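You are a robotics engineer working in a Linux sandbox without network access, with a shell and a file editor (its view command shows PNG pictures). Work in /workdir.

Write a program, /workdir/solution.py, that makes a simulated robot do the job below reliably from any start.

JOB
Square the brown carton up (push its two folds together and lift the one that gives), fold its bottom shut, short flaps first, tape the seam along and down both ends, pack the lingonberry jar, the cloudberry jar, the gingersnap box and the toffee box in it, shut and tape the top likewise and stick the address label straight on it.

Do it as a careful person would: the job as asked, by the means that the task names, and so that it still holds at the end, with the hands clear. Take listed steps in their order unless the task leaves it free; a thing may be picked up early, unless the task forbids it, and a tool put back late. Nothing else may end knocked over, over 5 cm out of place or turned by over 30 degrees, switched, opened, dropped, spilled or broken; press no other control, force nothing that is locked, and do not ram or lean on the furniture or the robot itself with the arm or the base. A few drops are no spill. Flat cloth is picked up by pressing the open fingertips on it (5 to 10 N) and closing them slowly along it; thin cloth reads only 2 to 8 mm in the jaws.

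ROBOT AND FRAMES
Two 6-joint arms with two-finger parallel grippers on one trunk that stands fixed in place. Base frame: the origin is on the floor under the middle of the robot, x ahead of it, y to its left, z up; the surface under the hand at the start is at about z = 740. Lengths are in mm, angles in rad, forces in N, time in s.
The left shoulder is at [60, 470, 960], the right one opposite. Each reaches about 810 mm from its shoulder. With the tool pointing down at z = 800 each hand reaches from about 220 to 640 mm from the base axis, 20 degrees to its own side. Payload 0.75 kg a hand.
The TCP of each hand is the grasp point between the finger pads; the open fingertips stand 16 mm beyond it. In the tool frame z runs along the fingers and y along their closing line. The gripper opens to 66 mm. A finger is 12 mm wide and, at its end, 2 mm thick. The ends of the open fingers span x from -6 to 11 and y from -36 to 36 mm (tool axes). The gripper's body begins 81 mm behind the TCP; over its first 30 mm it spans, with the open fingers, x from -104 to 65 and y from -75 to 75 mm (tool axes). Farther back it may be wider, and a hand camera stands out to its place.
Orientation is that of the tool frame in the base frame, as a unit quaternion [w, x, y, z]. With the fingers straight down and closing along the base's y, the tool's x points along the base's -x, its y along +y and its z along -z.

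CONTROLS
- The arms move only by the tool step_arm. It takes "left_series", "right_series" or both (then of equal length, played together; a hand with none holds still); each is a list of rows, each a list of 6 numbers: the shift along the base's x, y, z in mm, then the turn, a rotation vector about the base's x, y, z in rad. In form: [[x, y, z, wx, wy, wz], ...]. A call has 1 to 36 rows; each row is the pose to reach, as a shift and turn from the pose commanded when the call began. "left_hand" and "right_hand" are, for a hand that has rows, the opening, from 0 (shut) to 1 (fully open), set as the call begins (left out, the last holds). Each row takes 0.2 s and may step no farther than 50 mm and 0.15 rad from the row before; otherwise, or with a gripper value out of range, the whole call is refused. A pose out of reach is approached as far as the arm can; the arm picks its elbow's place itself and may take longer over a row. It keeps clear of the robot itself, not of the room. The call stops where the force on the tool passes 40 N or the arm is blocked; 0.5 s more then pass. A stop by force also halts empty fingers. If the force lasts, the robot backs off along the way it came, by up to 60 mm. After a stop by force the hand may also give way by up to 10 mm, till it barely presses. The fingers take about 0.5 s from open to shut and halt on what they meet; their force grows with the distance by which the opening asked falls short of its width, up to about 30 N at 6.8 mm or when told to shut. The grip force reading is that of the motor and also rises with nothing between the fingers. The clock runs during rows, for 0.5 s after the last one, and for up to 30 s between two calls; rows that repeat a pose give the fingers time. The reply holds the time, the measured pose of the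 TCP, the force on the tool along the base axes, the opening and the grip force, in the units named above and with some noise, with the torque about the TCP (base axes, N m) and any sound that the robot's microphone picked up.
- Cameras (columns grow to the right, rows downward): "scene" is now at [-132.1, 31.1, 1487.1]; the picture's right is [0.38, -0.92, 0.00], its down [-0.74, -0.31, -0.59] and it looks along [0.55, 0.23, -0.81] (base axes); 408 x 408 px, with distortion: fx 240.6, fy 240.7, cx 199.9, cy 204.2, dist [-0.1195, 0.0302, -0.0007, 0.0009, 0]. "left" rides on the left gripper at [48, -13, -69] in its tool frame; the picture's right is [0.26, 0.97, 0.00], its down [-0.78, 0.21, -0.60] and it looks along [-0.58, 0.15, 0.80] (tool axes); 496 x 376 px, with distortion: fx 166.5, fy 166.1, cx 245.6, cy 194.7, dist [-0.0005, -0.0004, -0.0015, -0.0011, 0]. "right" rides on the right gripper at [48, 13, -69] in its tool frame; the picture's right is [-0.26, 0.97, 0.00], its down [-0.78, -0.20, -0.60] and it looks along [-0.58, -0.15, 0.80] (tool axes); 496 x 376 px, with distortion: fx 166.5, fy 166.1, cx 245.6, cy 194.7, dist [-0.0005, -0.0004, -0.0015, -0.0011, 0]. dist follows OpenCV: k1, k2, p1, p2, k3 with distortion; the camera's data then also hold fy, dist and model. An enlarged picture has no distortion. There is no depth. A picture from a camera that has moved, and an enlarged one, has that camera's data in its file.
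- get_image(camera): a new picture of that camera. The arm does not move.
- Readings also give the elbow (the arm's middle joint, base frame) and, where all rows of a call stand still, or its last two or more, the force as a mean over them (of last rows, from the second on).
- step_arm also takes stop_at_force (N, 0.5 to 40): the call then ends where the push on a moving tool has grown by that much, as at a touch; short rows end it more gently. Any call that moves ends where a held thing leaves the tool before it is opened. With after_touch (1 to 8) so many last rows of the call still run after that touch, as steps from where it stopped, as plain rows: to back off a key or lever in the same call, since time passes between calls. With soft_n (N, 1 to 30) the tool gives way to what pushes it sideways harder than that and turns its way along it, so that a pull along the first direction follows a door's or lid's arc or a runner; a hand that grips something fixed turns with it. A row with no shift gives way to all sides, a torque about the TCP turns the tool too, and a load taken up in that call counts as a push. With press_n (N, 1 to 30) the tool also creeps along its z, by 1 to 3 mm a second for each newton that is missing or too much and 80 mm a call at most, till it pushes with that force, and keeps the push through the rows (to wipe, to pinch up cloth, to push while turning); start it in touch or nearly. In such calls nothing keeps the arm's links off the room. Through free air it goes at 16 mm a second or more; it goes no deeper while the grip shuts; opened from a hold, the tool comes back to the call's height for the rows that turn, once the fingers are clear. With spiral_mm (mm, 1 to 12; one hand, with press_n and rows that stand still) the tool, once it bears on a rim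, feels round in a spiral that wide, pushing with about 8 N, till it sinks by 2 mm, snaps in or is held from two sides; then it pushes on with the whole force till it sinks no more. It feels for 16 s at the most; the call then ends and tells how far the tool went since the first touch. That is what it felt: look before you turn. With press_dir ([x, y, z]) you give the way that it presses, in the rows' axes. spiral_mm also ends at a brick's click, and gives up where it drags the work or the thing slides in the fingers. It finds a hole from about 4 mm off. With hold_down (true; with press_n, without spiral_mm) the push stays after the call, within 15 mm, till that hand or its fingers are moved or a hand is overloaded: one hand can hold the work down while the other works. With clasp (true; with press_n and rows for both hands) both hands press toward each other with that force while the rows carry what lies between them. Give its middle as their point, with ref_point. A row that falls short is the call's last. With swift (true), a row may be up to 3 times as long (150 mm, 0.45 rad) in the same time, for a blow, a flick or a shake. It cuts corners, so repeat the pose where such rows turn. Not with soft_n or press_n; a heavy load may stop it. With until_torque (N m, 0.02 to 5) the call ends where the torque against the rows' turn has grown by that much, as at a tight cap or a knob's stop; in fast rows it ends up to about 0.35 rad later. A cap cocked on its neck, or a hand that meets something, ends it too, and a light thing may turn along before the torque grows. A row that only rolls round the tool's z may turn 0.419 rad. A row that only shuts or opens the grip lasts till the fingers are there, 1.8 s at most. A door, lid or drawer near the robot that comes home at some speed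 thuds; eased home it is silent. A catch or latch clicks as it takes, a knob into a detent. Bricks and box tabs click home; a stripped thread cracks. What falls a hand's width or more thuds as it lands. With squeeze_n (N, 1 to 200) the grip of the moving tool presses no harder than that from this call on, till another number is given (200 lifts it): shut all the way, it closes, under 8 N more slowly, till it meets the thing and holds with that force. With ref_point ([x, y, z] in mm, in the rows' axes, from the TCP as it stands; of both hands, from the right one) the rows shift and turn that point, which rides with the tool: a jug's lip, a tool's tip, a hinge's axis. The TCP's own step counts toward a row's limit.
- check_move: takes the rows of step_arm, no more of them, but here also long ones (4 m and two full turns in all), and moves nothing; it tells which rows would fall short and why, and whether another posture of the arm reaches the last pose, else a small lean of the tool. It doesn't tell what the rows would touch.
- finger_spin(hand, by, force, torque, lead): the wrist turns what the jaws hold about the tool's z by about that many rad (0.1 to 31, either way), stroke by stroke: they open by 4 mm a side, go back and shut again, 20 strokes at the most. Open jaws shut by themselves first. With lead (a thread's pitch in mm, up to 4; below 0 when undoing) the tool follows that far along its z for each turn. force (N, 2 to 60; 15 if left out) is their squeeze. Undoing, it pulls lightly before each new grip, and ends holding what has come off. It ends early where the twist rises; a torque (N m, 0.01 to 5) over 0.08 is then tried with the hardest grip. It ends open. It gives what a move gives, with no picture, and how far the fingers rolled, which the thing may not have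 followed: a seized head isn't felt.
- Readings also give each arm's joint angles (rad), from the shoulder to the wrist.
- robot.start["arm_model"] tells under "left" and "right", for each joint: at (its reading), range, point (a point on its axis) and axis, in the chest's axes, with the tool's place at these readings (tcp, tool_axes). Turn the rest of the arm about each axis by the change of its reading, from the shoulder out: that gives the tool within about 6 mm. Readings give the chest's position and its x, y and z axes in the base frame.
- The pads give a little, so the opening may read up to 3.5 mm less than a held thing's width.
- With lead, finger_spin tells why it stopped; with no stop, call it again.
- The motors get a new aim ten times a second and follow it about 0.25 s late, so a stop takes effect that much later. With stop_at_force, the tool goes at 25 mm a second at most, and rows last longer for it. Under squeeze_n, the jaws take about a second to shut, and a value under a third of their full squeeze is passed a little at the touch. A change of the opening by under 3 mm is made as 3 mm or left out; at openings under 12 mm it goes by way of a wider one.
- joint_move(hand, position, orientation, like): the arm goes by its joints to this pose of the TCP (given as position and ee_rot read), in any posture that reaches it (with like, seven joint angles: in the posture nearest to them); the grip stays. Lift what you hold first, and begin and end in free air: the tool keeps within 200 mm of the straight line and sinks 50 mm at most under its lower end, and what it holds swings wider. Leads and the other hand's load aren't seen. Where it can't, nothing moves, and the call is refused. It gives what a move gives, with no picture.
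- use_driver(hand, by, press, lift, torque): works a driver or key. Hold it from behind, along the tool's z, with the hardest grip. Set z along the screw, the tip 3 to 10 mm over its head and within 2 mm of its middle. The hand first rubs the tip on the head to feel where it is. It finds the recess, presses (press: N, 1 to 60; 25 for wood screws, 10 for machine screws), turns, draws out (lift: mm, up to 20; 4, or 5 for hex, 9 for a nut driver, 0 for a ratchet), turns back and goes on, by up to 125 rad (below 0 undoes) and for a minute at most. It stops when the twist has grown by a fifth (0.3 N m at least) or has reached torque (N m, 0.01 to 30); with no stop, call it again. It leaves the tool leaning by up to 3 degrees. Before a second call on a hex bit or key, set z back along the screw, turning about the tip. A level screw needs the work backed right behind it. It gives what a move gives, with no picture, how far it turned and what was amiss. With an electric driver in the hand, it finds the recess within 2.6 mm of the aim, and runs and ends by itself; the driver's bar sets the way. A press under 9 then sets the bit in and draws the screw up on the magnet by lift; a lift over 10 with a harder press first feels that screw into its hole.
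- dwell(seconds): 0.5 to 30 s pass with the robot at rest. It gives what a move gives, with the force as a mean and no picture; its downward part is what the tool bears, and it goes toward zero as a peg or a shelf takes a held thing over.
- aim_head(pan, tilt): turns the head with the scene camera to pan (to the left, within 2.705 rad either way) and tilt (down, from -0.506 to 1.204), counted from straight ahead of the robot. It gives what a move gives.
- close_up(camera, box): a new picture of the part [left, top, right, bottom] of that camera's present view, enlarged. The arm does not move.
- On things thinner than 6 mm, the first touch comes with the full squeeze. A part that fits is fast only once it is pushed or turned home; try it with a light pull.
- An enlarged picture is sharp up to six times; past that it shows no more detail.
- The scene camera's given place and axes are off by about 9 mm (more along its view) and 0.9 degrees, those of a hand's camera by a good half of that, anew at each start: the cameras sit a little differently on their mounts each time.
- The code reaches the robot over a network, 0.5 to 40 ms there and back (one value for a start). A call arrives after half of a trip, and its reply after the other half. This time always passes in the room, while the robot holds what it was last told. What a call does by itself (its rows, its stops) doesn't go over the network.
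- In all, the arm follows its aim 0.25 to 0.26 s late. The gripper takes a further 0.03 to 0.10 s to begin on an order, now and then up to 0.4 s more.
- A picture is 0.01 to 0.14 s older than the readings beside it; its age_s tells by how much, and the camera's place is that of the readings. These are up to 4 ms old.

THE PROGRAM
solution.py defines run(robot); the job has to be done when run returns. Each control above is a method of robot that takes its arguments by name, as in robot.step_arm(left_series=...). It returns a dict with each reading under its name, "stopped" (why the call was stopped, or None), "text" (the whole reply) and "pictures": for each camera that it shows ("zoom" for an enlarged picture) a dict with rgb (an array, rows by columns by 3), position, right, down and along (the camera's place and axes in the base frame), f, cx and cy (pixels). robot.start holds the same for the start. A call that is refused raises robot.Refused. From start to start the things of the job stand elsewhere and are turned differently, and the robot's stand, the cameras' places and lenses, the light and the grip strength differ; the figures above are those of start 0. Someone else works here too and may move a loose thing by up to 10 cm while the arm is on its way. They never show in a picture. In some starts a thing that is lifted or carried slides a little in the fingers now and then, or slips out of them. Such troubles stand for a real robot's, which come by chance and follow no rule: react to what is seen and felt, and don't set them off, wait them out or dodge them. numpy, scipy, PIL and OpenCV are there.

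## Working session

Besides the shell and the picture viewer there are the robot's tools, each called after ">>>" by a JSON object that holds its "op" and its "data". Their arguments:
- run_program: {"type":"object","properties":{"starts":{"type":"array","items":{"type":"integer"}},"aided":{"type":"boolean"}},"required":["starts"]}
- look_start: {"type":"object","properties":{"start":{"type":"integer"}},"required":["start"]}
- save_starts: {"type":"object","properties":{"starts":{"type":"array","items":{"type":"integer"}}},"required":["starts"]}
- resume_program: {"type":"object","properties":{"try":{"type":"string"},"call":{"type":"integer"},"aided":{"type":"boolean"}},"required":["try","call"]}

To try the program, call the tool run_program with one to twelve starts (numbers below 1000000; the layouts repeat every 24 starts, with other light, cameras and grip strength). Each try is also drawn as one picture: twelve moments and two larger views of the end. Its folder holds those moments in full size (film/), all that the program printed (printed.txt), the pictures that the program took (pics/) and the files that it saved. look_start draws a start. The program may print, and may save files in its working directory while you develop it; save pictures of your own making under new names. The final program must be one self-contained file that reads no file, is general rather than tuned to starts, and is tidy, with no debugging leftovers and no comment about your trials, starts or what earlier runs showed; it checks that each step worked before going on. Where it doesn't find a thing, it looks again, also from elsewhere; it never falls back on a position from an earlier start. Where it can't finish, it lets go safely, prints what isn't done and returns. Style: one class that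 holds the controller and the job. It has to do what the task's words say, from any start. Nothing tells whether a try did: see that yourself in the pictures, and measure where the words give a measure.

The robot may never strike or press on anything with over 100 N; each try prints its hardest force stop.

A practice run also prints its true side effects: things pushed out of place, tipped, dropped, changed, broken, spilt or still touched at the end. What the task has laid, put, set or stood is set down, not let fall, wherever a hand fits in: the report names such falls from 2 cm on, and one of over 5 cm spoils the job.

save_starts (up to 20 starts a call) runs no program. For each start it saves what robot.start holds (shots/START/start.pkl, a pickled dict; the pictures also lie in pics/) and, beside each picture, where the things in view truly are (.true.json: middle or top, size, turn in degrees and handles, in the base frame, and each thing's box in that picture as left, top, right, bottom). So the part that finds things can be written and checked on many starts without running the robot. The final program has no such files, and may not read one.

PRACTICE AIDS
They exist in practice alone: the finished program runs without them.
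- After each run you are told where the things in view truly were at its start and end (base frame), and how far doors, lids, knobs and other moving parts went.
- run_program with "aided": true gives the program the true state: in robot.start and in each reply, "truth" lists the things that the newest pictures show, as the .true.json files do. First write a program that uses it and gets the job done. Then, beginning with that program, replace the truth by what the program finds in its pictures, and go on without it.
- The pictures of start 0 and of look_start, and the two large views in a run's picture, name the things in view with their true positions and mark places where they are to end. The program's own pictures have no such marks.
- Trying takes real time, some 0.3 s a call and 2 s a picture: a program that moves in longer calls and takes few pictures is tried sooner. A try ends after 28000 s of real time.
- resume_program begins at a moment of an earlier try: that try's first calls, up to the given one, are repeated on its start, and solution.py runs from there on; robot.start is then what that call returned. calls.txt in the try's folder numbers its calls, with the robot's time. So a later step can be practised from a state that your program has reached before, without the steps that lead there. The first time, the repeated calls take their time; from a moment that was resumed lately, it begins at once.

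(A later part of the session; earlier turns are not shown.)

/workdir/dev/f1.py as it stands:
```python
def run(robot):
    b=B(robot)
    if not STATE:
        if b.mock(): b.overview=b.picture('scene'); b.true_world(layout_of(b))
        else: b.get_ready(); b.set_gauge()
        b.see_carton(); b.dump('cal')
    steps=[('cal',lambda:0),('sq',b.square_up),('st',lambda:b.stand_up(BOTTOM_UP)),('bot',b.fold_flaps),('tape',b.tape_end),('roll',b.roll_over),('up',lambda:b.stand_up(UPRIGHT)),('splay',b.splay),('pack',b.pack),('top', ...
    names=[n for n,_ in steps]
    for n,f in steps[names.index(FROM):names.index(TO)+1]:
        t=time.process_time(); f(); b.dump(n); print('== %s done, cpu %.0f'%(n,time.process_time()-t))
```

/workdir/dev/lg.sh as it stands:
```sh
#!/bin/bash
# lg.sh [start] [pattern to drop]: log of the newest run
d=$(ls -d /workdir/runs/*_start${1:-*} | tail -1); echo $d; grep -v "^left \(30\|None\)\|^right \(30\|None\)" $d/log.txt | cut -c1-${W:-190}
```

>>> {"op": "resume_program", "data": {"try": "082_start137", "call": 127, "aided": true}}

```text
start 137: the program ran to its end; ended at 319 s after 96 calls; force stops 0; side effects: parcel front bottom is still touched; picture: runs/083_start137/film.png
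truly, at the start (base frame, mm): brown carton middle [320.0, -175.0, 742.0], turned -73.0 degrees; lingonberry jar middle [326.0, 196.0, 781.0], turned -87.0 degrees; brown carton inside top [277.0, -189.0, 813.0], turned -73.0 degrees; cloudberry jar middle [331.0, 87.0, 781.0], turned -87.0 degrees; gingersnap box middle [239.0, 192.0, 768.0], turned -87.0 degrees; toffee box middle [244.0, 83.0, 765.0], turned -87.0 degrees; address label middle [446.0, 111.0, 815.0], turned -115.0 degrees; brown carton left wall middle [311.0, -147.0, 748.0], turned to 2.0 degrees (shut 90.0, open 0.0); brown carton left top flap middle [389.0, -122.0, 748.0], turned to 0.0 degrees (shut 90.0, open 0.0); brown carton front top flap middle [402.0, -150.0, 742.0], turned to 0.0 degrees (shut 90.0, open 0.0); brown carton left bottom flap middle [232.0, -171.0, 748.0], turned to 0.0 degrees (shut 90.0, open 0.0); brown carton front bottom flap middle [237.0, -201.0, 742.0], turned to 0.0 degrees (shut 90.0, open 0.0); brown carton back wall middle [362.0, -309.0, 751.0], turned to 178.0 degrees (shut 90.0, open 0.0); brown carton back top flap middle [444.0, -283.0, 751.0], turned to 0.0 degrees (shut 90.0, open 0.0); preserve board middle [286.0, 140.0, 744.0], turned -87.0 degrees; brown carton back bottom flap middle [279.0, -335.0, 751.0], turned to 0.0 degrees (shut 90.0, open 0.0)
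truly, at the end (base frame, mm): brown carton middle [260.0, -495.0, 1013.0], turned -155.0 degrees; lingonberry jar middle [326.0, 196.0, 781.0], turned -87.0 degrees; cloudberry jar middle [331.0, 87.0, 781.0], turned -87.0 degrees; gingersnap box middle [239.0, 192.0, 768.0], turned -87.0 degrees; toffee box middle [244.0, 83.0, 765.0], turned -87.0 degrees; address label middle [448.0, 113.0, 815.0], turned -113.0 degrees; brown carton front bottom flap middle [321.0, -517.0, 1069.0], turned to 6.8 degrees (shut 90.0, open 0.0); brown carton right bottom flap middle [250.0, -594.0, 1059.0], turned to 92.4 degrees (shut 90.0, open 0.0); brown carton left bottom flap middle [345.0, -549.0, 977.0], turned to 88.1 degrees (shut 90.0, open 0.0); brown carton back bottom flap middle [325.0, -628.0, 1022.0], turned to 32.4 degrees (shut 90.0, open 0.0); brown carton right wall middle [193.0, -595.0, 1051.0], turned to 88.1 degrees (shut 90.0, open 0.0); brown carton left wall middle [336.0, -528.0, 922.0], turned to 88.1 degrees (shut 90.0, open 0.0); brown carton back wall middle [269.0, -628.0, 961.0], turned to 91.9 degrees (shut 90.0, open 0.0); brown carton front top flap middle [199.0, -476.0, 955.0], turned to -1.3 degrees (shut 90.0, open 0.0); brown carton right top flap middle [135.0, -577.0, 995.0], turned to 1.2 degrees (shut 90.0, open 0.0); brown carton left top flap middle [277.0, -511.0, 867.0], turned to 0.0 degrees (shut 90.0, open 0.0)
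truly, parts that move: brown carton left wall turns from 90 (shut) to 0 (open) degrees: 2 at the start, 2 to 135 on the way, 88.1 at the end; brown carton left top flap turns from 90 (shut) to 0 (open) degrees: 0 at the start, 0 to 0 on the way, 0 at the end; brown carton front top flap turns from 90 (shut) to 0 (open) degrees: 0 at the start, -3.4 to 4 on the way, -1.3 at the end; brown carton left bottom flap turns from 90 (shut) to 0 (open) degrees: 0 at the start, 0 to 151.3 on the way, 88.1 at the end; brown carton front bottom flap turns from 90 (shut) to 0 (open) degrees: 0 at the start, 0 to 29.5 on the way, 6.8 at the end; brown carton back wall turns from 90 (shut) to 0 (open) degrees: 178 at the start, 45 to 178 on the way, 91.9 at the end; brown carton back top flap turns from 90 (shut) to 0 (open) degrees: 0 at the start, -1 to 6.8 on the way, 0.6 at the end; brown carton back bottom flap turns from 90 (shut) to 0 (open) degrees: 0 at the start, -1.6 to 91.2 on the way, 32.4 at the end
END
```

```bash
cd /workdir/dev; W=170 ./lg.sh 137 | tail -42 | sed 's/\. /  /g;s/\.\]/]/g;s/  */ /g'
```

```text
142 c [0 0] 0 90 [ 0 93 0 89] l [-30 97 267] [ 0 -0 -4] r [-13 -73 259] [ 2 1 -1]
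144 c [0 0] 0 90 [ 0 93 0 89] l [-31 97 251] [ 1 -0 -3] r [-14 -73 239] [2 1 0]
146 c [0 0] 0 90 [ 0 93 0 89] l [-30 98 237] [ 0 -1 -5] r [-13 -72 219] [1 0 1]
148 c [0 0] 0 90 [ 0 93 0 89] l [-31 98 228] [ 1 -2 -4] r [-13 -73 210] [2 1 1]
151 held 276s ([351.5, -124.0, 861.0], np.float64(-66.2), 90) baBF=0 baTF=0 baW=92 frBF=0 frTF=1 leBF=88 leTF=0 leW=87 riBF=92
 lag [-1 -1.6 -2.7] [ 1.3 -1.3 2 ]
153 c [-0 -0.9] 0 89 [ 1 93 6 88] l [-32 90 226] [ 2 -6 -0] r [-13 -72 209] [2 1 2]
155 c [ 0.1 -0.9] 0 89 [ 2 93 9 88] l [-33 86 228] [ 3 -9 -1] r [-13 -72 209] [2 1 2]
157 c [-0.9 -0.9] 1 89 [ 2 93 12 88] l [-28 76 235] [ 3 -12 -5] r [-13 -72 209] [2 1 2]
159 c [-0.9 -0.9] 1 89 [ 2 93 18 88] l [-26 65 237] [ 3 -14 -8] r [-13 -73 209] [2 1 3]
161 c [-0.9 -0.9] 1 89 [ 2 93 32 88] l [-26 49 230] [ 2 -12 -9] r [-13 -73 209] [2 1 2]
163 c [-1.8 -3.1] 1 90 [ 1 93 41 88] l [-27 40 222] [ 1 -10 -13] r [-14 -73 210] [2 1 2]
165 c [-2.2 -3.1] 1 90 [ 1 93 50 88] l [-28 34 215] [ -2 -8 -19] r [-14 -73 210] [2 1 2]
167 c [-2.5 -3.1] 1 90 [ 1 93 71 88] l [-29 26 199] [ -1 -5 -14] r [-14 -73 210] [2 1 2]
169 c [-2.5 -3.1] 1 90 [ 1 93 78 89] l [-29 24 192] [ -2 -5 -13] r [-14 -73 210] [2 1 2]
173 c [-2.6 -0.9] 1 90 [ 1 105 91 98] l [-37 11 180] [ 5 7 -1] r [-13 -71 232] [ 2 -0 0]
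175 c [-2.6 -0.9] 1 90 [ 1 105 91 98] l [-37 11 180] [ 5 7 -1] r [-13 -71 254] [ 1 -1 -0]
177 c [-2.6 -0.9] 1 90 [ 1 105 91 98] l [-37 11 181] [ 5 7 -2] r [-12 -71 276] [ 1 -0 -1]
179 c [-2.6 -0.9] 1 90 [ 1 105 91 98] l [-37 11 180] [ 6 7 -2] r [-13 -72 297] [ 2 0 -1]
fold the other long flap (12, 50) 40
182 c [-2.6 -0.9] 1 90 [ 1 106 91 98] l [-37 11 180] [ 6 7 -2] r [ 32 -96 279] [-1 -0 -0]
184 c [-2.6 -0.9] 1 90 [ 1 106 91 98] l [-37 11 180] [ 6 7 -2] r [ 31 -96 263] [ 0 -0 1]
186 c [-2.6 -0.9] 1 90 [ 1 106 91 98] l [-37 10 180] [ 6 8 -1] r [ 33 -96 247] [-1 -1 1]
188 c [-2.6 -0.9] 1 90 [ 1 106 91 98] l [-37 10 180] [ 6 8 -1] r [ 32 -95 233] [-1 -1 -0]
190 c [-2.6 -0.9] 1 90 [ 1 106 91 98] l [-38 10 180] [ 6 8 -2] r [ 32 -89 226] [-0 -0 -1]
192 c [-2.3 2.3] 1 90 [ 1 106 91 98] l [-38 10 180] [ 6 8 -2] r [ 31 -76 228] [ 0 -1 -2]
194 c [-2.4 4.5] 1 90 [ 3 106 91 98] l [-38 10 180] [ 6 8 -2] r [ 29 -69 229] [-0 -0 -1]
196 c [-1.1 16.6] 1 90 [ 4 104 91 100] l [-41 9 169] [9 9 9] r [ 23 -56 231] [ 0 -0 -0]
198 c [-0.7 17.5] 1 90 [ 15 104 91 100] l [-41 10 168] [10 9 10] r [ 21 -42 228] [ 2 0 -4]
200 c [-1 27.5] 5 90 [ 14 102 91 114] l [-43 2 156] [11 16 21] r [ 22 -32 219] [ 3 0 -6]
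202 c [ 3.3 35.5] 10 90 [ 14 102 54 124] l [-44 -0 150] [12 18 28] r [ 27 -26 206] [ 2 0 -5]
204 c [ 3.3 35.5] 10 90 [ 21 102 54 124] l [-44 0 150] [12 18 28] r [ 27 -25 198] [ 4 3 -9]
206 c [ 3.6 38.7] 10 90 [ 27 102 54 124] l [-45 3 149] [13 15 29] r [ 26 -19 195] [ 6 2 -18]
209 c [ 4 39.9] 11 90 [23 99 46 98] l [-31 21 189] [ 0 1 -2] r [ 29 -19 198] [ 3 -2 -11]
211 c [ 9.4 34.2] 6 91 [18 93 42 89] l [-28 27 205] [ 0 2 -1] r [ 27 -28 203] [ 1 -0 -0]
213 c [ 8.3 21.2] 5 97 [12 93 43 88] l [-24 36 223] [ 1 1 -2] r [ 23 -35 218] [1 0 1]
215 c [9.2 3.4] 5 103 [ 6 93 38 88] l [-24 48 238] [ 1 3 -3] r [ 23 -48 233] [ 0 -1 1]
217 c [ 8.2 -6 ] 5 107 [ 2 93 29 88] l [-24 55 255] [ 1 2 -3] r [ 22 -54 252] [ 1 -2 -0]
219 c [ 8.2 -6 ] 5 107 [ 3 93 29 88] l [-24 56 275] [ 1 2 -2] r [ 23 -55 271] [ 1 -1 1]
221 c [ 8.6 -5.1] 5 106 [ 3 93 28 88] l [-24 56 285] [ 1 2 -3] r [ 23 -54 280] [ 1 -1 1]
224 319s carton [ 281.1 -561.8] -155 tilt 112 lean 88.1 [ 6.8 92.4 32.4 88.1]
END
```

```bash
cd /workdir/dev; wc c0_geom.py c1_motion.py c2_cal.py c3_plan.py c4_shape.py c5_job.py c6_see.py dev.py f1.py mock.py; cat c0_geom.py c1_motion.py
```

```text
   267   1407   9989 c0_geom.py
   213   1169  10571 c1_motion.py
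   148   1127   9534 c2_cal.py
   226   1608  13185 c3_plan.py
   484   4014  29798 c4_shape.py
   453   2137  22407 c5_job.py
   222   1784  13475 c6_see.py
   190    894  15649 dev.py
    10     33    676 f1.py
    52    200   3052 mock.py
  2265  14373 128336 total
import itertools
import math
import re

import cv2
import numpy as np
from scipy.optimize import least_squares
from scipy.spatial.transform import Rotation

HANDS = ('left', 'right')
SIDE = {'left': -1, 'right': 1}
OTHER = {'left': 'right', 'right': 'left'}
TABLE = 740.0
ITEMS = ('gingersnap box', 'toffee box', 'lingonberry jar', 'cloudberry jar')
UP = np.array([0.0, 0.0, 1.0])
DOWN = np.diag([-1.0, 1.0, -1.0])
FLANGE = np.array([[0.0, 0.0, 1.0], [0.0, 1.0, 0.0], [-1.0, 0.0, 0.0]])
JOINT_RANGE = np.array([[-3.054, 3.054], [-1.815, 1.221], [0.035, 3.106],
                        [-3.054, 3.054], [-1.832, 2.199], [-3.054, 3.054]])
TIP = 16.0                                  # fingertips beyond the TCP
TOE, HEEL = (-0.5, 0, TIP), (10.0, 0, TIP)  # the corners of their ends; the heel is on the camera's side


class Failed(Exception):
    """A step of the job can't be done."""


def vec(*values):
    return np.array(values, float)


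def unit(v):
    return np.asarray(v, float) / np.linalg.norm(v)


def turn(rotvec):
    return cv2.Rodrigues(np.asarray(rotvec, float))[0]


def turn_of(matrix):
    return Rotation.from_matrix(matrix).as_rotvec()


def about(axis, degrees):
    """Rotation matrices about a coordinate axis, for one angle or many."""
    angle = np.radians(degrees)
    i, j = (axis + 1) % 3, (axis + 2) % 3
    m = np.zeros(np.shape(angle) + (3, 3))
    m[..., axis, axis] = 1
    m[..., i, i] = m[..., j, j] = np.cos(angle)
    m[..., j, i] = np.sin(angle)
    m[..., i, j] = -m[..., j, i]
    return m


def rx(degrees):
    return about(0, degrees)


def ry(degrees):
    return about(1, degrees)


def rz(degrees):
    return about(2, degrees)


def cos(degrees):
    return math.cos(math.radians(degrees))


def sin(degrees):
    return math.sin(math.radians(degrees))


def bearing(v):
    return math.degrees(math.atan2(v[1], v[0]))


def wrap(degrees, period=360.0):
    return (degrees + period / 2) % period - period / 2


def tool(heading, dip=90.0, roll=0.0):
    """Tool axes for fingers that point along a heading, `dip` degrees below level.
    At roll 0 the jaws close sideways and the hand's camera is underneath."""
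    return rz(heading) @ ry(dip - 90) @ DOWN @ rz(roll)


def reaching(point, axes, spot):
    """The tool pose that puts its `spot` (tool axes) at a point."""
    return point - axes @ np.asarray(spot, float), axes


def raised(pose, by):
    return pose[0] + by * UP, pose[1]


def backed(pose, by):
    return pose[0] - by * pose[1][:, 2], pose[1]


def within(frame, pose):
    """A pose that is given in a frame (origin, axes), in the base frame."""
    return frame[0] + frame[1] @ pose[0], frame[1] @ pose[1]


def relative(frame, pose):
    return frame[1].T @ (pose[0] - frame[0]), frame[1].T @ pose[1]


def carrier(thing, grasp):
    """The tool pose that brings a held thing, which lies at `grasp` in the tool's frame, to a pose."""
    axes = thing[1] @ grasp[1].T
    return thing[0] - axes @ grasp[0], axes


def between(a, b, part):
    return a[0] + part * (b[0] - a[0]), turn(part * turn_of(b[1] @ a[1].T)) @ a[1]


def shoulder_of(hand):
    return vec(60, -470 * SIDE[hand], 960)


def arm_frames(hand, q):
    """Elbow, wrist, the axes of upper arm, forearm and rolled forearm, and the tool's axes."""
    a, side = np.degrees(q), SIDE[hand]
    upper = rz(side * a[..., 0]) @ ry(a[..., 1])
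    fore = upper @ ry(a[..., 2] - 90)
    rolled = fore @ rx(side * a[..., 3])
    elbow = shoulder_of(hand) + upper @ vec(60, 0, 300)
    return elbow, elbow + 300 * fore[..., 0], upper, fore, rolled, rolled @ ry(a[..., 4]) @ rx(side * a[..., 5]) @ FLANGE


def forward(hand, q):
    _, wrist, _, _, _, axes = arm_frames(hand, q)
    return wrist + 200 * axes[..., 2], axes


def inverse(hand, position, axes, bend):
    """Joint angles for tool poses, with the wrist bent to the side `bend`, and how far (in mm) they are from a limit."""
    w = position - 200 * axes[..., 2] - shoulder_of(hand)
    upper, crank, length = math.hypot(60, 300), math.atan2(60, 300), np.linalg.norm(w, axis=-1)
    span = np.clip(length, 50, upper + 299.9)
    yaw = np.arctan2(w[..., 1], w[..., 0])
    q2 = (np.arctan2(np.hypot(w[..., 0], w[..., 1]), w[..., 2]) - crank
          - np.arccos((upper**2 + span**2 - 9e4) / (2 * upper * span)))
    q3 = math.pi + crank - np.arccos((upper**2 + 9e4 - span**2) / (600 * upper))
    m = np.swapaxes(rz(np.degrees(yaw)) @ ry(np.degrees(q2 + q3) - 90), -1, -2) @ axes @ FLANGE.T
    q = np.stack([SIDE[hand] * yaw, q2, q3, SIDE[hand] * np.arctan2(bend * m[..., 1, 0], -bend * m[..., 2, 0]),
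                  bend * np.arccos(np.clip(m[..., 0, 0], -1, 1)),
                  SIDE[hand] * np.arctan2(bend * m[..., 0, 1], bend * m[..., 0, 2])], axis=-1)
    free = np.minimum(q - JOINT_RANGE[:, 0], JOINT_RANGE[:, 1] - q).min(axis=-1)
    return q, np.minimum(upper + 286 - length, 150 * np.minimum(free - 0.06, np.abs(q[..., 4]) - 0.1))


def subdivide(paths, stride, swing):
    """Poses along straight lines through each hand's poses, the hands in step: positions and axes."""
    length = max(len(p) for p in paths.values())
    lines = {}
    for hand, path in paths.items():
        path = list(path) + [path[-1]] * (length + (length == 1) - len(path))
        p, r = np.array([x[0] for x in path]), np.array([x[1] for x in path])
        lines[hand] = p, r, np.diff(p, axis=0), turn_of(r[1:] @ np.swapaxes(r[:-1], 1, 2))
    counts = np.max([np.maximum(np.linalg.norm(d, axis=1) / stride, np.linalg.norm(w, axis=1) / swing)
                     for _, _, d, w in lines.values()], axis=0)
    counts = np.maximum(1, np.ceil(counts - 1e-6)).astype(int)
    leg = np.r_[0, np.repeat(np.arange(len(counts)), counts)]
    part = np.concatenate([[0]] + [np.arange(1, n + 1) / n for n in counts])[:, None]
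    return {h: (p[leg] + d[leg] * part, Rotation.from_rotvec(w[leg] * part).as_matrix() @ r[leg])
            for h, (p, r, d, w) in lines.items()}


def joint_axes(hand, q):
    """A point on each joint's axis, and the axes' directions."""
    elbow, wrist, upper, fore, rolled, axes = arm_frames(hand, q)
    side, shoulder = SIDE[hand], shoulder_of(hand)
    return (np.array([shoulder, shoulder, elbow, wrist, wrist, wrist]),
            np.array([side * UP, upper[:, 1], upper[:, 1], side * fore[:, 0], rolled[:, 1], side * axes[:, 2]]))


def joint_torques(pivots, directions, point, force):
    """The torque (N m) of a force at a point about each joint."""
    return (np.cross(point - pivots, force) * directions).sum(axis=1) / 1000


def arm_weight(hand, q):
    pivots, directions = joint_axes(hand, q)
    shoulder, elbow, wrist = pivots[1:4]
    masses = ((0.8, shoulder + 0.7 * (elbow - shoulder), 1), (0.75, elbow + 0.6 * (wrist - elbow), 2),
              (0.72, wrist + forward(hand, q)[1] @ vec(-8, 0, 90), 5))
    return sum(joint_torques(pivots, directions, at, -9.81 * mass * UP) * (np.arange(6) <= link) for mass, at, link in masses)


def block(low, high):
    """A box as its middle, axes and half sizes."""
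    low, high = vec(*low), vec(*high)
    return (low + high) / 2, np.eye(3), np.abs(high - low) / 2


def placed(frame, boxes):
    return [(*within(frame, b), b[2]) for b in boxes]


def skin(boxes, step):
    """Points on the faces of boxes."""
    points = []
    for middle, axes, half in boxes:
        grid = np.stack(np.meshgrid(*[np.linspace(-1, 1, 2 + int(2 * h / step)) for h in half]), -1).reshape(-1, 3)
        points.append(middle + (grid[np.abs(grid).max(axis=1) > 0.999] * half) @ axes.T)
    return np.concatenate(points)


def gaps(points, boxes, far=60.0):
    """For each set of points its least distance from the boxes, below zero inside them."""
    least = np.full(len(points), far)
    low, high = points.min(axis=1), points.max(axis=1)
    for middle, axes, half in boxes:
        extent = np.abs(axes) @ half + far
        near = ((low < middle + extent) & (high > middle - extent)).all(axis=1)
        if near.any():
            d = np.abs((points[near] - middle) @ axes) - half
            outside = np.maximum(d, 0)
            distance = np.sqrt(np.einsum('ijk,ijk->ij', outside, outside))
            distance += np.minimum(np.maximum(np.maximum(d[..., 0], d[..., 1]), d[..., 2]), 0)
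            least[near] = np.minimum(least[near], distance.min(axis=1))
    return least


def project(view, points):
    p = np.atleast_2d(points) - view['position']
    depth = np.maximum(p @ view['along'], 1e-3)
    x, y = p @ view['right'] / depth, p @ view['down'] / depth
    if 'dist' in view:
        k1, k2, p1, p2, k3 = view['dist']
        r2 = np.minimum(x * x + y * y, 4.0)
        gain = 1 + r2 * (k1 + r2 * (k2 + r2 * k3))
        x, y = (x * gain + 2 * p1 * x * y + p2 * (r2 + 2 * x * x),
                y * gain + p1 * (r2 + 2 * y * y) + 2 * p2 * x * y)
    return np.column_stack([view['f'] * x + view['cx'], view.get('fy', view['f']) * y + view['cy']])


def rays(view, pixels):
    pixels = np.atleast_2d(np.asarray(pixels, float))
    n = (pixels - (view['cx'], view['cy'])) / (view['f'], view.get('fy', view['f']))
    if 'dist' in view:
        n = cv2.undistortPoints(n[:, None, :], np.eye(3), np.asarray(view['dist'], float))[:, 0, :]
    d = n[:, :1] * view['right'] + n[:, 1:] * view['down'] + view['along']
    return d / np.linalg.norm(d, axis=1, keepdims=True)


def on_level(view, pixels, z):
    d = rays(view, pixels)
    return view['position'] + d * ((z - view['position'][2]) / d[:, 2])[:, None]


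def displaced(view, position, rotation):
    """The same picture, taken from `position` by the camera turned by `rotation`."""
    return {**view, 'position': position, **{k: rotation @ view[k] for k in ('right', 'down', 'along')}}


def resample(view, points):
    """The picture's colours at a grid of points."""
    pixels = np.clip(project(view, points.reshape(-1, 3)), -50, 5000).astype(np.float32)
    return cv2.remap(view['rgb'], pixels.reshape(*points.shape[:2], 2), None, cv2.INTER_LINEAR)

class Motion:
    SAG = vec(0, -3.9, -1.8, -12, -3, 0) / 1000           # rad for each N m of the arm's weight
    RUB = vec(2.4, 9.0, 8.3, 2.8, 4.1, 3.1) / 1000        # rad that a joint trails its command
    GIVE = vec(4, 4, 6, 37, 37, 60) / 1000                # rad for each N m of a load
    RUB_LOADED = vec(0, 1.5, 0, 0, 0, 0) / 1000           # and more for each N m

    def init_motion(self, robot):
        self.robot = robot
        self.reading = robot.start
        self.joint_error = {h: np.zeros(6) for h in HANDS}
        self.mount_error = {c: np.zeros(6) for c in HANDS + ('scene',)}
        self.aim, self.sent, self.slack, self.trim = {}, {}, {}, {}
        self.grasp = None
        self.push = {}
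        self.opening = {h: 66.0 for h in HANDS}
        self.held = {h: [] for h in HANDS}
        self.world, self.things, self.wood = {}, {}, {}
        for hand in HANDS:
            self.restart(hand)
            self.resync(hand)

    # ------------------------------------------------------------------ arms

    def call(self, name, **arguments):
        reply = getattr(self.robot, name)(**arguments)
        if 'left_position' in reply:
            self.reading = reply
        return reply

    def heard(self):
        return ' '.join(line for line in self.reading['text'].splitlines() if line.startswith('heard'))

    def read_joints(self, hand):
        return np.delete(np.array(self.reading[hand + '_joint angles'], float), 2)

    def joints(self, hand):
        return self.read_joints(hand) + self.joint_error[hand]

    def pose(self, hand):
        return forward(hand, self.joints(hand))

    def aimed(self, hand):
        return forward(hand, self.aim[hand])

    def width(self, hand):
        return self.reading[hand + '_gripper_width']

    def restart(self, hand):
        """Take the arm's present pose as the commanded one."""
        self.aim[hand] = self.joints(hand)
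        self.sent[hand] = self.read_joints(hand)
        self.slack[hand] = np.zeros(6)
        self.trim[hand] = np.zeros(6)

    def resync(self, hand):
        """In free air: reckon the commanded pose anew from the reading."""
        self.aim[hand] = self.joints(hand)
        self.trim[hand] = np.zeros(6)
        self.sent[hand] = self.order(hand, self.aim[hand])

    def order(self, hand, q):
        """The joint command that brings the soft, rubbing joints to the true angles q."""
        self.slack[hand] = np.clip(self.slack[hand] + (q - self.aim[hand]) / 0.002, -1, 1)
        self.trim[hand] = self.trim[hand] * np.exp(-np.abs(q - self.aim[hand]) / 0.08)
        self.aim[hand] = q
        weight = arm_weight(hand, q)
        order = q - self.joint_error[hand] + self.SAG * weight + self.trim[hand]
        if hand == 'right' and self.grasp is not None:
            order = order + self.GIVE * joint_torques(*joint_axes(hand, q), within(forward(hand, q), self.grasp)[0], 3.0 * UP)
        if hand in self.push:
            position, axes = forward(hand, q)
            order = order + self.GIVE * joint_torques(*joint_axes(hand, q), position + TIP * axes[:, 2], axes @ self.push[hand])
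        return order + self.slack[hand] * (self.RUB + self.RUB_LOADED * np.abs(weight))

    def send(self, orders, grips=None, **options):
        """Play lists of joint commands; says whether the arms went through without a stop."""
        hands = list(orders)
        self.opening.update(grips or {})
        last = {h: self.sent[h] for h in hands}
        rows = []
        for step in zip(*orders.values()):
            step = dict(zip(hands, step))
            parts = max(self.row_count(h, last[h], step[h]) for h in hands)
            rows += [{h: last[h] + (step[h] - last[h]) * (k + 1) / parts for h in hands} for k in range(parts)]
            last = step
        while rows:
            series = {h: [] for h in hands}
            begin = {h: forward(h, self.sent[h]) for h in hands}
            count = 0
            for row in rows[:36]:
                poses = {h: forward(h, row[h]) for h in hands}
                turns = {h: turn_of(poses[h][1] @ begin[h][1].T) for h in hands}
                if max(np.linalg.norm(t) for t in turns.values()) > 2.8:
                    break
                for h in hands:
                    series[h].append([float(v) for v in (*(poses[h][0] - begin[h][0]), *turns[h])])
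                count += 1
            arguments = {h + '_series': series[h] for h in hands}
            arguments.update({h + '_hand': float(np.clip(w / 66.0, 0, 1)) for h, w in (grips or {}).items()})
            if self.call('step_arm', **arguments, **options)['stopped']:
                for h in hands:
                    self.restart(h)
                return False
            self.sent.update(rows[count - 1])
            rows = rows[count:]
            if any(f'{h} hand out of reach' in self.reading['text'] and np.abs(self.sent[h] - self.read_joints(h)).max() > 0.1 for h in hands):
                for h in hands:
                    self.resync(h)
                return False
        return True

    @staticmethod
    def row_count(hand, q0, q1):
        p, r = forward(hand, np.linspace(q0, q1, 7))
        turns = turn_of(r[1:] @ np.swapaxes(r[:-1], 1, 2))
        return max(1, math.ceil(6 * max(np.linalg.norm(np.diff(p, axis=0), axis=1).max() / 46,
                                        np.linalg.norm(turns, axis=1).max() / 0.138)))

    def play(self, tracks, grips=None, rest=0, **options):
        """Play lists of true joint angles, one list a hand; the shorter list waits at its end."""
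        length = max(len(t) for t in tracks.values()) + rest
        return self.send({h: [self.order(h, t[min(i, len(t) - 1)]) for i in range(length)] for h, t in tracks.items()}, grips, **options)

    def leap(self, hand, q):
        """Go by the joints, which is the only sure way through the straight wrist."""
        order = self.order(hand, q)
        position, axes = forward(hand, order)
        try:
            stopped = self.call('joint_move', hand=hand, position=position.tolist(), like=np.insert(order, 2, 0).tolist(),
                                orientation=np.roll(Rotation.from_matrix(axes).as_quat(), 1).tolist())['stopped']
        except self.robot.Refused:
            stopped = True
        self.sent[hand] = order
        if stopped or np.abs(self.joints(hand) - q).max() > 0.15:
            self.resync(hand)
            return False
        return True

    def trace(self, paths, stride=20.0, swing=0.09):
        """Joint tracks along straight lines through poses (position, axes), the hands in step."""
        tracks = {}
        for hand, poses in subdivide({h: [self.aimed(h), *p] for h, p in paths.items()}, stride, swing).items():
            track, room = inverse(hand, *poses, np.sign(self.aim[hand][4]))
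            if room[1:].min() < min(-11, room[0] - 1) or np.abs(np.diff(track, axis=0)).max() > 1.2:
                raise Failed(f'the {hand} hand cannot reach {np.round(paths[hand][-1][0])}')
            tracks[hand] = list(track[1:])
        return tracks

    def follow(self, paths, stride=20.0, swing=0.09, grips=None, **options):
        return self.play(self.trace(paths, stride, swing), grips, **options)

    def move(self, hand, position, axes=None, grip=None, **options):
        axes = self.aimed(hand)[1] if axes is None else axes
        return self.follow({hand: [(position, axes)]}, grips=None if grip is None else {hand: grip}, **options)

    def shift(self, hand, by, **options):
        return self.move(hand, self.aimed(hand)[0] + by, **options)

    def grip(self, grips, rows=3, **options):
        return self.send({h: [self.sent[h]] * rows for h in grips}, grips, **options)

    def bear(self, forces):
        """Let the fingertips press with about these forces, which turn with the hands, from now on; None ends it."""
        for hand, force in forces.items():
            self.push.pop(hand, None)
            if force is not None:
                self.push[hand] = self.aimed(hand)[1].T @ force
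        return self.send({h: list(np.linspace(self.sent[h], self.order(h, self.aim[h]), 6)[1:]) for h in forces})

    def lag(self, hand):
        """How far the TCP is behind its aim."""
        return self.aimed(hand)[0] - self.pose(hand)[0]

    def take_in(self, hand, part):
        """In free air: put a part of the lag down to the commanded pose, which is known only by reckoning."""
        position, axes = forward(hand, self.sent[hand])
        twist = turn_of(self.pose(hand)[1] @ self.aimed(hand)[1].T)
        axes = turn(part * twist * (np.linalg.norm(twist) > 0.025)) @ axes
        self.sent[hand] = inverse(hand, position - part * self.lag(hand), axes, np.sign(self.sent[hand][4]))[0]

    def settle(self, *hands, within=1.5):
        """In free air: take out what is left between aim and reading."""
        for _ in range(2):
            orders = {}
            for h in hands:
                miss = self.aim[h] - self.joints(h)
                if np.linalg.norm(self.lag(h)) > within or np.abs(miss).max() > 0.015 * within:
                    moving = np.abs(miss) > 0.002
                    self.trim[h] = self.trim[h] + np.where(moving, 0.8 * miss, 0)
                    self.slack[h] = np.where(moving, np.sign(miss), self.slack[h])
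                    orders[h] = list(np.linspace(self.sent[h], self.order(h, self.aim[h]), 5)[1:])
            if orders:
                self.send(orders)

    # --------------------------------------------------------------- cameras

    def corrected(self, camera, picture, q=None, joint_error=None, mount=None):
        """A picture with its camera's true place."""
        mount = self.mount_error[camera] if mount is None else mount
        if camera == 'scene':
            axes = np.column_stack([picture['right'], picture['down'], picture['along']])
            return displaced(picture, picture['position'] + axes @ mount[:3], axes @ turn(mount[3:]) @ axes.T)
        q = self.read_joints(camera) if q is None else q
        joint_error = self.joint_error[camera] if joint_error is None else joint_error
        (p0, r0), (p1, r1) = forward(camera, q), forward(camera, q + joint_error)
        return displaced(picture, p1 + r1 @ (r0.T @ (picture['position'] - p0) + mount[:3]), r1 @ turn(mount[3:]) @ r0.T)

    def picture(self, camera):
        return self.call('get_image', camera=camera)['pictures'][camera]

    def enlarged(self, camera, box):
        return self.call('close_up', camera=camera, box=[int(round(v)) for v in box])['pictures']['zoom']
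```

```bash
cd /workdir/dev; cat c3_plan.py; cat go.sh mk.py f1.py
```

```text
class Planner:
    BODY = [block((-300, -640, 0), (178, 640, 838))] + [block((-90, y - 110, 800), (135, y + 110, 1000)) for y in (-470, 470)]
    PALM = [block((-38, -76, -101), (19, 76, -76)), block((-115, -22, -141), (-38, 22, -95)),
            block((19, -30, -92), (65, 30, -72)), block((-32, -38, -137), (24, 38, -101)),
            block((-28, -30, -225), (28, 30, -137))]
    PALM_SKIN = skin(PALM, 26)
    FOREARM = skin([block((-30, -32, -28), (290, 32, 28))], 45)

    # -------------------------------------------------------------- planning

    @staticmethod
    def finger_points(opening):
        """Points on the fingers, and which of them belong to the tips."""
        points = []
        for z in (16, 4, -8, -21, -34, -48, -62, -76):
            low, high = np.interp(z, (-57, 16), (-27, -2)), np.interp(z, (-57, 16), (27, 11))
            for y in (opening / 2, min(76, opening / 2 + 3 + 0.466 * (16 - z))):
                points += [(x, s * y, z) for x in (low, high) for s in (1, -1)]
        points = np.array(points)
        return points, points[:, 2] > -25

    def arm_boxes(self, hand, q, opening=None, held=None):
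        elbow, _, upper, fore, _, _ = arm_frames(hand, q)
        half = (self.opening[hand] if opening is None else opening) / 2
        fingers = [block((-13, -half - 14, -10), (16, half + 14, 16)), block((-27, -half - 38, -76), (27, half + 38, -10))]
        return (placed(forward(hand, q), self.PALM + fingers + (self.held[hand] if held is None else held))
                + placed((elbow, fore), [block((-35, -35, -32), (300, 35, 32))])
                + placed((shoulder_of(hand), upper), [block((-35, -50, 0), (80, 50, 330))]))

    def obstacles(self, *without):
        return self.BODY + [b for name, boxes in self.world.items() if name not in without for b in boxes]

    def clearance(self, hand, track, avoid, touch=None, opening=None, held=None):
        """The arm's least distance from the boxes and the table at each posture.
        With `touch`, the fingertips and what they hold may meet those boxes and the table."""
        elbow, wrist, upper, fore, _, axes = arm_frames(hand, np.asarray(track))
        ahead = np.cross(upper[..., 1], UP)
        fingers, tips = self.finger_points(self.opening[hand] if opening is None else opening)
        held = self.held[hand] if held is None else held
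        ends = np.concatenate([fingers[tips]] + ([skin(held, 24)] if held else []))
        turned = np.swapaxes(axes, 1, 2)
        origin = (wrist + 200 * axes[..., 2])[:, None]
        body = origin + np.concatenate([fingers[~tips], self.PALM_SKIN]) @ turned
        ends = origin + ends @ turned
        forearm = elbow[:, None] + self.FOREARM @ np.swapaxes(fore, 1, 2)
        strict = avoid + list(touch or ())
        least = np.min([gaps(body, strict), gaps(forearm, strict), body[..., 2].min(axis=1) - TABLE,
                        gaps(ends, avoid), np.einsum('ij,ij->i', wrist - shoulder_of(hand), ahead) - 70], axis=0)
        if hand == 'right' and self.grasp is not None:      # the gun would swivel in a steep hand
            least = np.minimum(least, 300 * (0.66 - np.abs(axes[:, 2, 2])))
        return least if touch is not None else np.minimum(least, ends[..., 2].min(axis=1) - TABLE)

    def rate(self, paths, avoid, touch=None, openings=None, held=None, beat=-np.inf, bends=None):
        """How well the hands can follow their poses: the least room (mm) to limits and obstacles, and the tracks."""
        openings, held, score, tracks = openings or {}, held or {}, 40.0, {}
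        options = {}
        for hand, poses in subdivide(paths, 30, 0.17).items():
            options[hand] = []
            for bend in (bends[hand],) if bends else (1, -1):
                track, room = inverse(hand, *poses, bend)
                room = room.min() - 60 * max(0.0, np.abs(np.diff(track, axis=0)).max() - 0.5) - 4 * (bend < 0)
                options[hand].append((room, bend, track))
            score = min(score, max(options[hand])[0])
        for hand, found in options.items():
            if score <= beat:
                return score, None
            tracks[hand] = max(found)[2]
            score = min(score, self.clearance(hand, tracks[hand], avoid, touch, openings.get(hand), held.get(hand)).min())
        if len(tracks) == 2 and score > beat:
            for k in np.unique(np.linspace(0, len(tracks['left']) - 1, 6).astype(int)):
                right = self.arm_boxes('right', tracks['right'][k], openings.get('right'), held.get('right'))
                score = min(score, 12 + self.clearance('left', tracks['left'][k:k + 1], [], right, openings.get('left'), []).min())
        return score, tracks

    def choose(self, variants, avoid, touch=None, enough=20.0, beat=-np.inf, **options):
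        """The best of (key, paths) pairs, or the first with enough room: its room, key, paths and tracks.
        Hands that don't depend on each other come with their own (key, path) pairs; a tuple holds groups of variants."""
        best = (beat, None, None, None)
        if isinstance(variants, tuple):
            for group in variants:
                if best[0] < enough:
                    best = max(best, self.choose(group, avoid, touch, enough, best[0], **options), key=lambda b: b[0])
            return best
        if isinstance(variants, dict):
            found = {}
            for hand, own in variants.items():
                found[hand] = self.choose(((key, {hand: path}) for key, path in own), avoid, touch, enough, beat, **options)
                if found[hand][2] is None:
                    return best
            variants = [({h: f[1] for h, f in found.items()}, {h: f[2][h] for h, f in found.items()})]
        for key, paths in variants:
            score, tracks = self.rate(paths, avoid, touch, beat=best[0] + 0.5, **options)
            if score > best[0] + 0.5:
                best = (score, key, paths, tracks)
                if score >= enough:
                    break
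        return best

    def free_way(self, hand, goal, avoid, opening):
        """Postures from the arm's present one to `goal` between which it is clear of everything."""
        for options in ((28, 1.5, 0), (16, 1.5, 0), (22, 4, 250), (12, 8, 400), (6, 14, 800)):
            way = self.search_way(hand, goal, avoid, opening, *options)
            if way is not None:
                return way
        raise Failed(f'the {hand} arm finds no free way')

    def search_way(self, hand, goal, avoid, opening, margin, give, tries):
        start = self.aim[hand]
        ends = self.clearance(hand, [start, goal], avoid, opening=opening)
        ends = np.minimum(np.maximum(ends - give, np.minimum(ends - 1.5, 1)), margin)
        tips = forward(hand, np.array([start, goal]))[0]

        def clear(a, b):
            way = np.linspace(a, b, 2 + int(np.abs((b - a) * (1.3, 1.3, 1, 0.5, 0.6, 0.4)).sum() / 0.04))
            away = np.linalg.norm(forward(hand, way)[0][:, None] - tips, axis=2)
            need = np.minimum((ends + np.maximum(away - 15, 0) * margin / 200).min(axis=1), margin)
            for part in (slice(None, None, 5), slice(None)):
                if (self.clearance(hand, way[part], avoid, opening=opening) < need[part]).any():
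                    return False
            return True

        def exits(q):
            """Postures just above or behind one."""
            pose, found = forward(hand, q), [q]
            for up, back in ((50, 0), (0, 60), (60, 60), (130, 0), (130, 90), (220, 40)):
                near, room = inverse(hand, *raised(backed(pose, back), up), np.sign(q[4]))
                if room > 0 and np.abs(near - q).max() < 1.2:
                    found.append(near)
            found += [q + vec(0, -lift, 0, 0, 0, 0) for lift in (0.2, 0.45, 0.8) if q[1] - lift > -1.2]
            return [e for e in found if e is q or clear(q, e)]

        def length(way):
            return np.abs(np.diff(way, axis=0) * (1.3, 1.3, 1, 0.5, 0.6, 0.5)).max(axis=1).sum() + 0.03 * len(way)

        def nearest(tree, q):
            return tree[np.argmin(np.linalg.norm((np.array([branch[-1] for branch in tree]) - q) * (1.3, 1.3, 1, 0.5, 0.6, 0.4), axis=1))]

        if clear(start, goal):
            return [goal]
        first, last = exits(start), exits(goal)
        for way in sorted(([start, a, b, goal] for a in first for b in last), key=length):
            if clear(way[1], way[2]):
                return way[1:]
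        random = np.random.default_rng(tries)
        trees = [[start, q] for q in first], [[goal, q] for q in last]
        for attempt in range(tries):
            own, other = trees[attempt % 2], trees[1 - attempt % 2]
            target = (start + goal) / 2 + vec(0, -0.35, -0.2, 0, 0, 0) + random.normal(size=6) * (0.5, 0.35, 0.45, 1, 0.9, 0.6)
            target = np.clip(target, JOINT_RANGE[:, 0] + 0.2, JOINT_RANGE[:, 1] - 0.2)
            branch = nearest(own, target)
            q = branch[-1] + (target - branch[-1]) * min(1, 0.6 / length([branch[-1], target]))
            if clear(branch[-1], q):
                own.append(branch + [q])
                if clear(q, nearest(other, q)[-1]):
                    way = (own[-1] + nearest(other, q)[::-1])[::1 - 2 * (attempt % 2)]
                    kept = [0]
                    while kept[-1] < len(way) - 1:
                        kept.append(next(k for k in range(len(way) - 1, 0, -1) if k == kept[-1] + 1 or clear(way[kept[-1]], way[k])))
                    return [way[k] for k in kept[1:]]
        return None

    def sweep(self, hand, way, pace):
        """A track through postures, easing in and out."""
        way = np.array([self.aim[hand], *way])
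        fine = np.concatenate([way[:1]] + [np.linspace(a, b, 25)[1:] for a, b in zip(way, way[1:])])
        p, r = forward(hand, fine)
        steps = np.max([np.linalg.norm(np.diff(p, axis=0), axis=1) / 42, np.abs(np.diff(fine, axis=0)).max(axis=1) / 0.14,
                        np.linalg.norm(turn_of(r[1:] @ np.swapaxes(r[:-1], 1, 2)), axis=1) / 0.125], axis=0)
        rows = np.r_[0, np.cumsum(steps + 1e-6)] / pace
        marks = np.r_[np.linspace(0, rows[-1], math.ceil(rows[-1]) + 1)[1:-1], rows[-1] - min(0.3, rows[-1] / 3), rows[-1]]
        return list(np.column_stack([np.interp(marks, rows, fine[:, j]) for j in range(6)]))

    def travel(self, goals, grips=None, pace=1.0, without=()):
        """Go to joint angles through free air, both arms at once where they keep clear of each other."""
        grips, avoid = grips or {}, self.obstacles(*without)
        widths = {**self.opening, **grips}
        if len(goals) == 2:
            tracks = {h: self.sweep(h, self.free_way(h, q, avoid, widths[h]), pace) for h, q in goals.items()}
            pairs = [[t[min(k, len(t) - 1)] for t in (tracks['left'], tracks['right'])]
                     for k in range(max(len(t) for t in tracks.values()))]
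            apart = [self.clearance('left', [a], self.arm_boxes('right', b), opening=66)[0] for a, b in pairs]
            bent = all(np.abs(np.array(t)[:, 4]).min() > 0.1 for t in tracks.values())
            if bent and min(apart) >= min(25, apart[0] - 2, apart[-1] - 2) and self.play(tracks, grips):
                return self.arrive(*goals)
        for hand in sorted(goals, key=lambda h: SIDE[h] * forward(h, goals[h])[0][1]):
            others = avoid + self.arm_boxes(OTHER[hand], self.aim[OTHER[hand]])
            for _ in range(3):
                track = self.sweep(hand, self.free_way(hand, goals[hand], others, widths[hand]), pace)
                if self.swing(hand, track, {hand: grips[hand]} if hand in grips else None):
                    break
                self.resync(hand)
            else:
                raise Failed(f'the {hand} arm does not get through')
            self.arrive(hand)

    def swing(self, hand, track, grips):
        for straight, part in itertools.groupby(track[:-1], key=lambda q: abs(q[4]) < 0.22):
            part = list(part)
            after = track[[q is part[-1] for q in track].index(True) + 1]
            if straight and after[4] * self.aim[hand][4] < 0:
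                if not self.leap(hand, after):
                    return False
            elif after is not track[-1]:
                if not self.play({hand: part}, grips):
                    return False
            else:
                return self.play({hand: part + [after]}, grips)
        return self.play({hand: track[-1:]}, grips)

    def arrive(self, *hands):
        for hand in hands:
            if not self.held[hand]:
                self.take_in(hand, 0.8 if np.linalg.norm(self.lag(hand)) > 3 else 0.25)

    def posture(self, hand, pose):
        (q, room), (flipped, other) = inverse(hand, *pose, 1), inverse(hand, *pose, -1)
        if max(room, other) < 0:
            raise Failed(f'the {hand} hand cannot reach {np.round(pose[0])}')
        return q if room > 0 else flipped

    def park(self, *hands, pace=1.0):
        goals = {h: self.posture(h, (vec(300, -520 * SIDE[h], 1090), DOWN)) for h in hands}
        goals = {h: q for h, q in goals.items() if np.abs(q - self.aim[h]).max() > 0.05}
        self.travel(goals, pace=pace)

#!/bin/bash
# go.sh exp.py layout from to [state]
(echo "LAYOUT=$2; FROM='$3'; TO='$4'"; cat /workdir/dev/$1) > /tmp/exp.py; cd /workdir/dev; python3 mk.py /tmp/exp.py $5
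#!/usr/bin/env python3
"""mk.py exp.py [state.pkl]: builds ../solution.py for an experiment"""
import sys,glob,base64,zlib,re,py_compile
src=''.join(open(f).read() for f in sorted(glob.glob('/workdir/dev/c[0-9]*.py')))
classes=[c for c in re.findall(r'^class (\w+):',src,re.M)]
src+='\n'+open('/workdir/dev/dev.py').read()
src+='\nclass B(Truth,Dev,%s):\n    def __init__(self,robot):\n        self.truth={}; self.fresh=set(); self.init_motion(robot)\n        if STATE:\n            st=pickle.load(open(STATE,"rb")); st.pop("heard",0); st["push"]={h:v for h,v in st.get("push",{}).items() if np.ndim(v)}; self.__dict__.update(st)\n            if "aim" not in st: [(self.restart(h),self.resync(h)) for h in HANDS]\n        self.take_truth(robot.start)\n'%','.join(classes[::-1])
src+='import base64,zlib\nSTATE=%r\n'%(__import__('os').path.abspath(sys.argv[2]) if len(sys.argv)>2 else None)
src+=open(sys.argv[1]).read()+'\nrun=quiet(run)\n'
open('/workdir/solution.py','w').write(src); py_compile.compile('/workdir/solution.py',doraise=True)
def run(robot):
    b=B(robot)
    if not STATE:
        if b.mock(): b.overview=b.picture('scene'); b.true_world(layout_of(b))
        else: b.get_ready(); b.set_gauge()
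        b.see_carton(); b.dump('cal')
    steps=[('cal',lambda:0),('sq',b.square_up),('st',lambda:b.stand_up(BOTTOM_UP)),('bot',b.fold_flaps),('tape',b.tape_end),('roll',b.roll_over),('up',lambda:b.stand_up(UPRIGHT)),('splay',b.splay),('pack',b.pack),('top',b.fold_flaps),('tape2',b.tape_end),('label',b.label)]
    names=[n for n,_ in steps]
    for n,f in steps[names.index(FROM):names.index(TO)+1]:
        t=time.process_time(); f(); b.dump(n); print('== %s done, cpu %.0f'%(n,time.process_time()-t))
```

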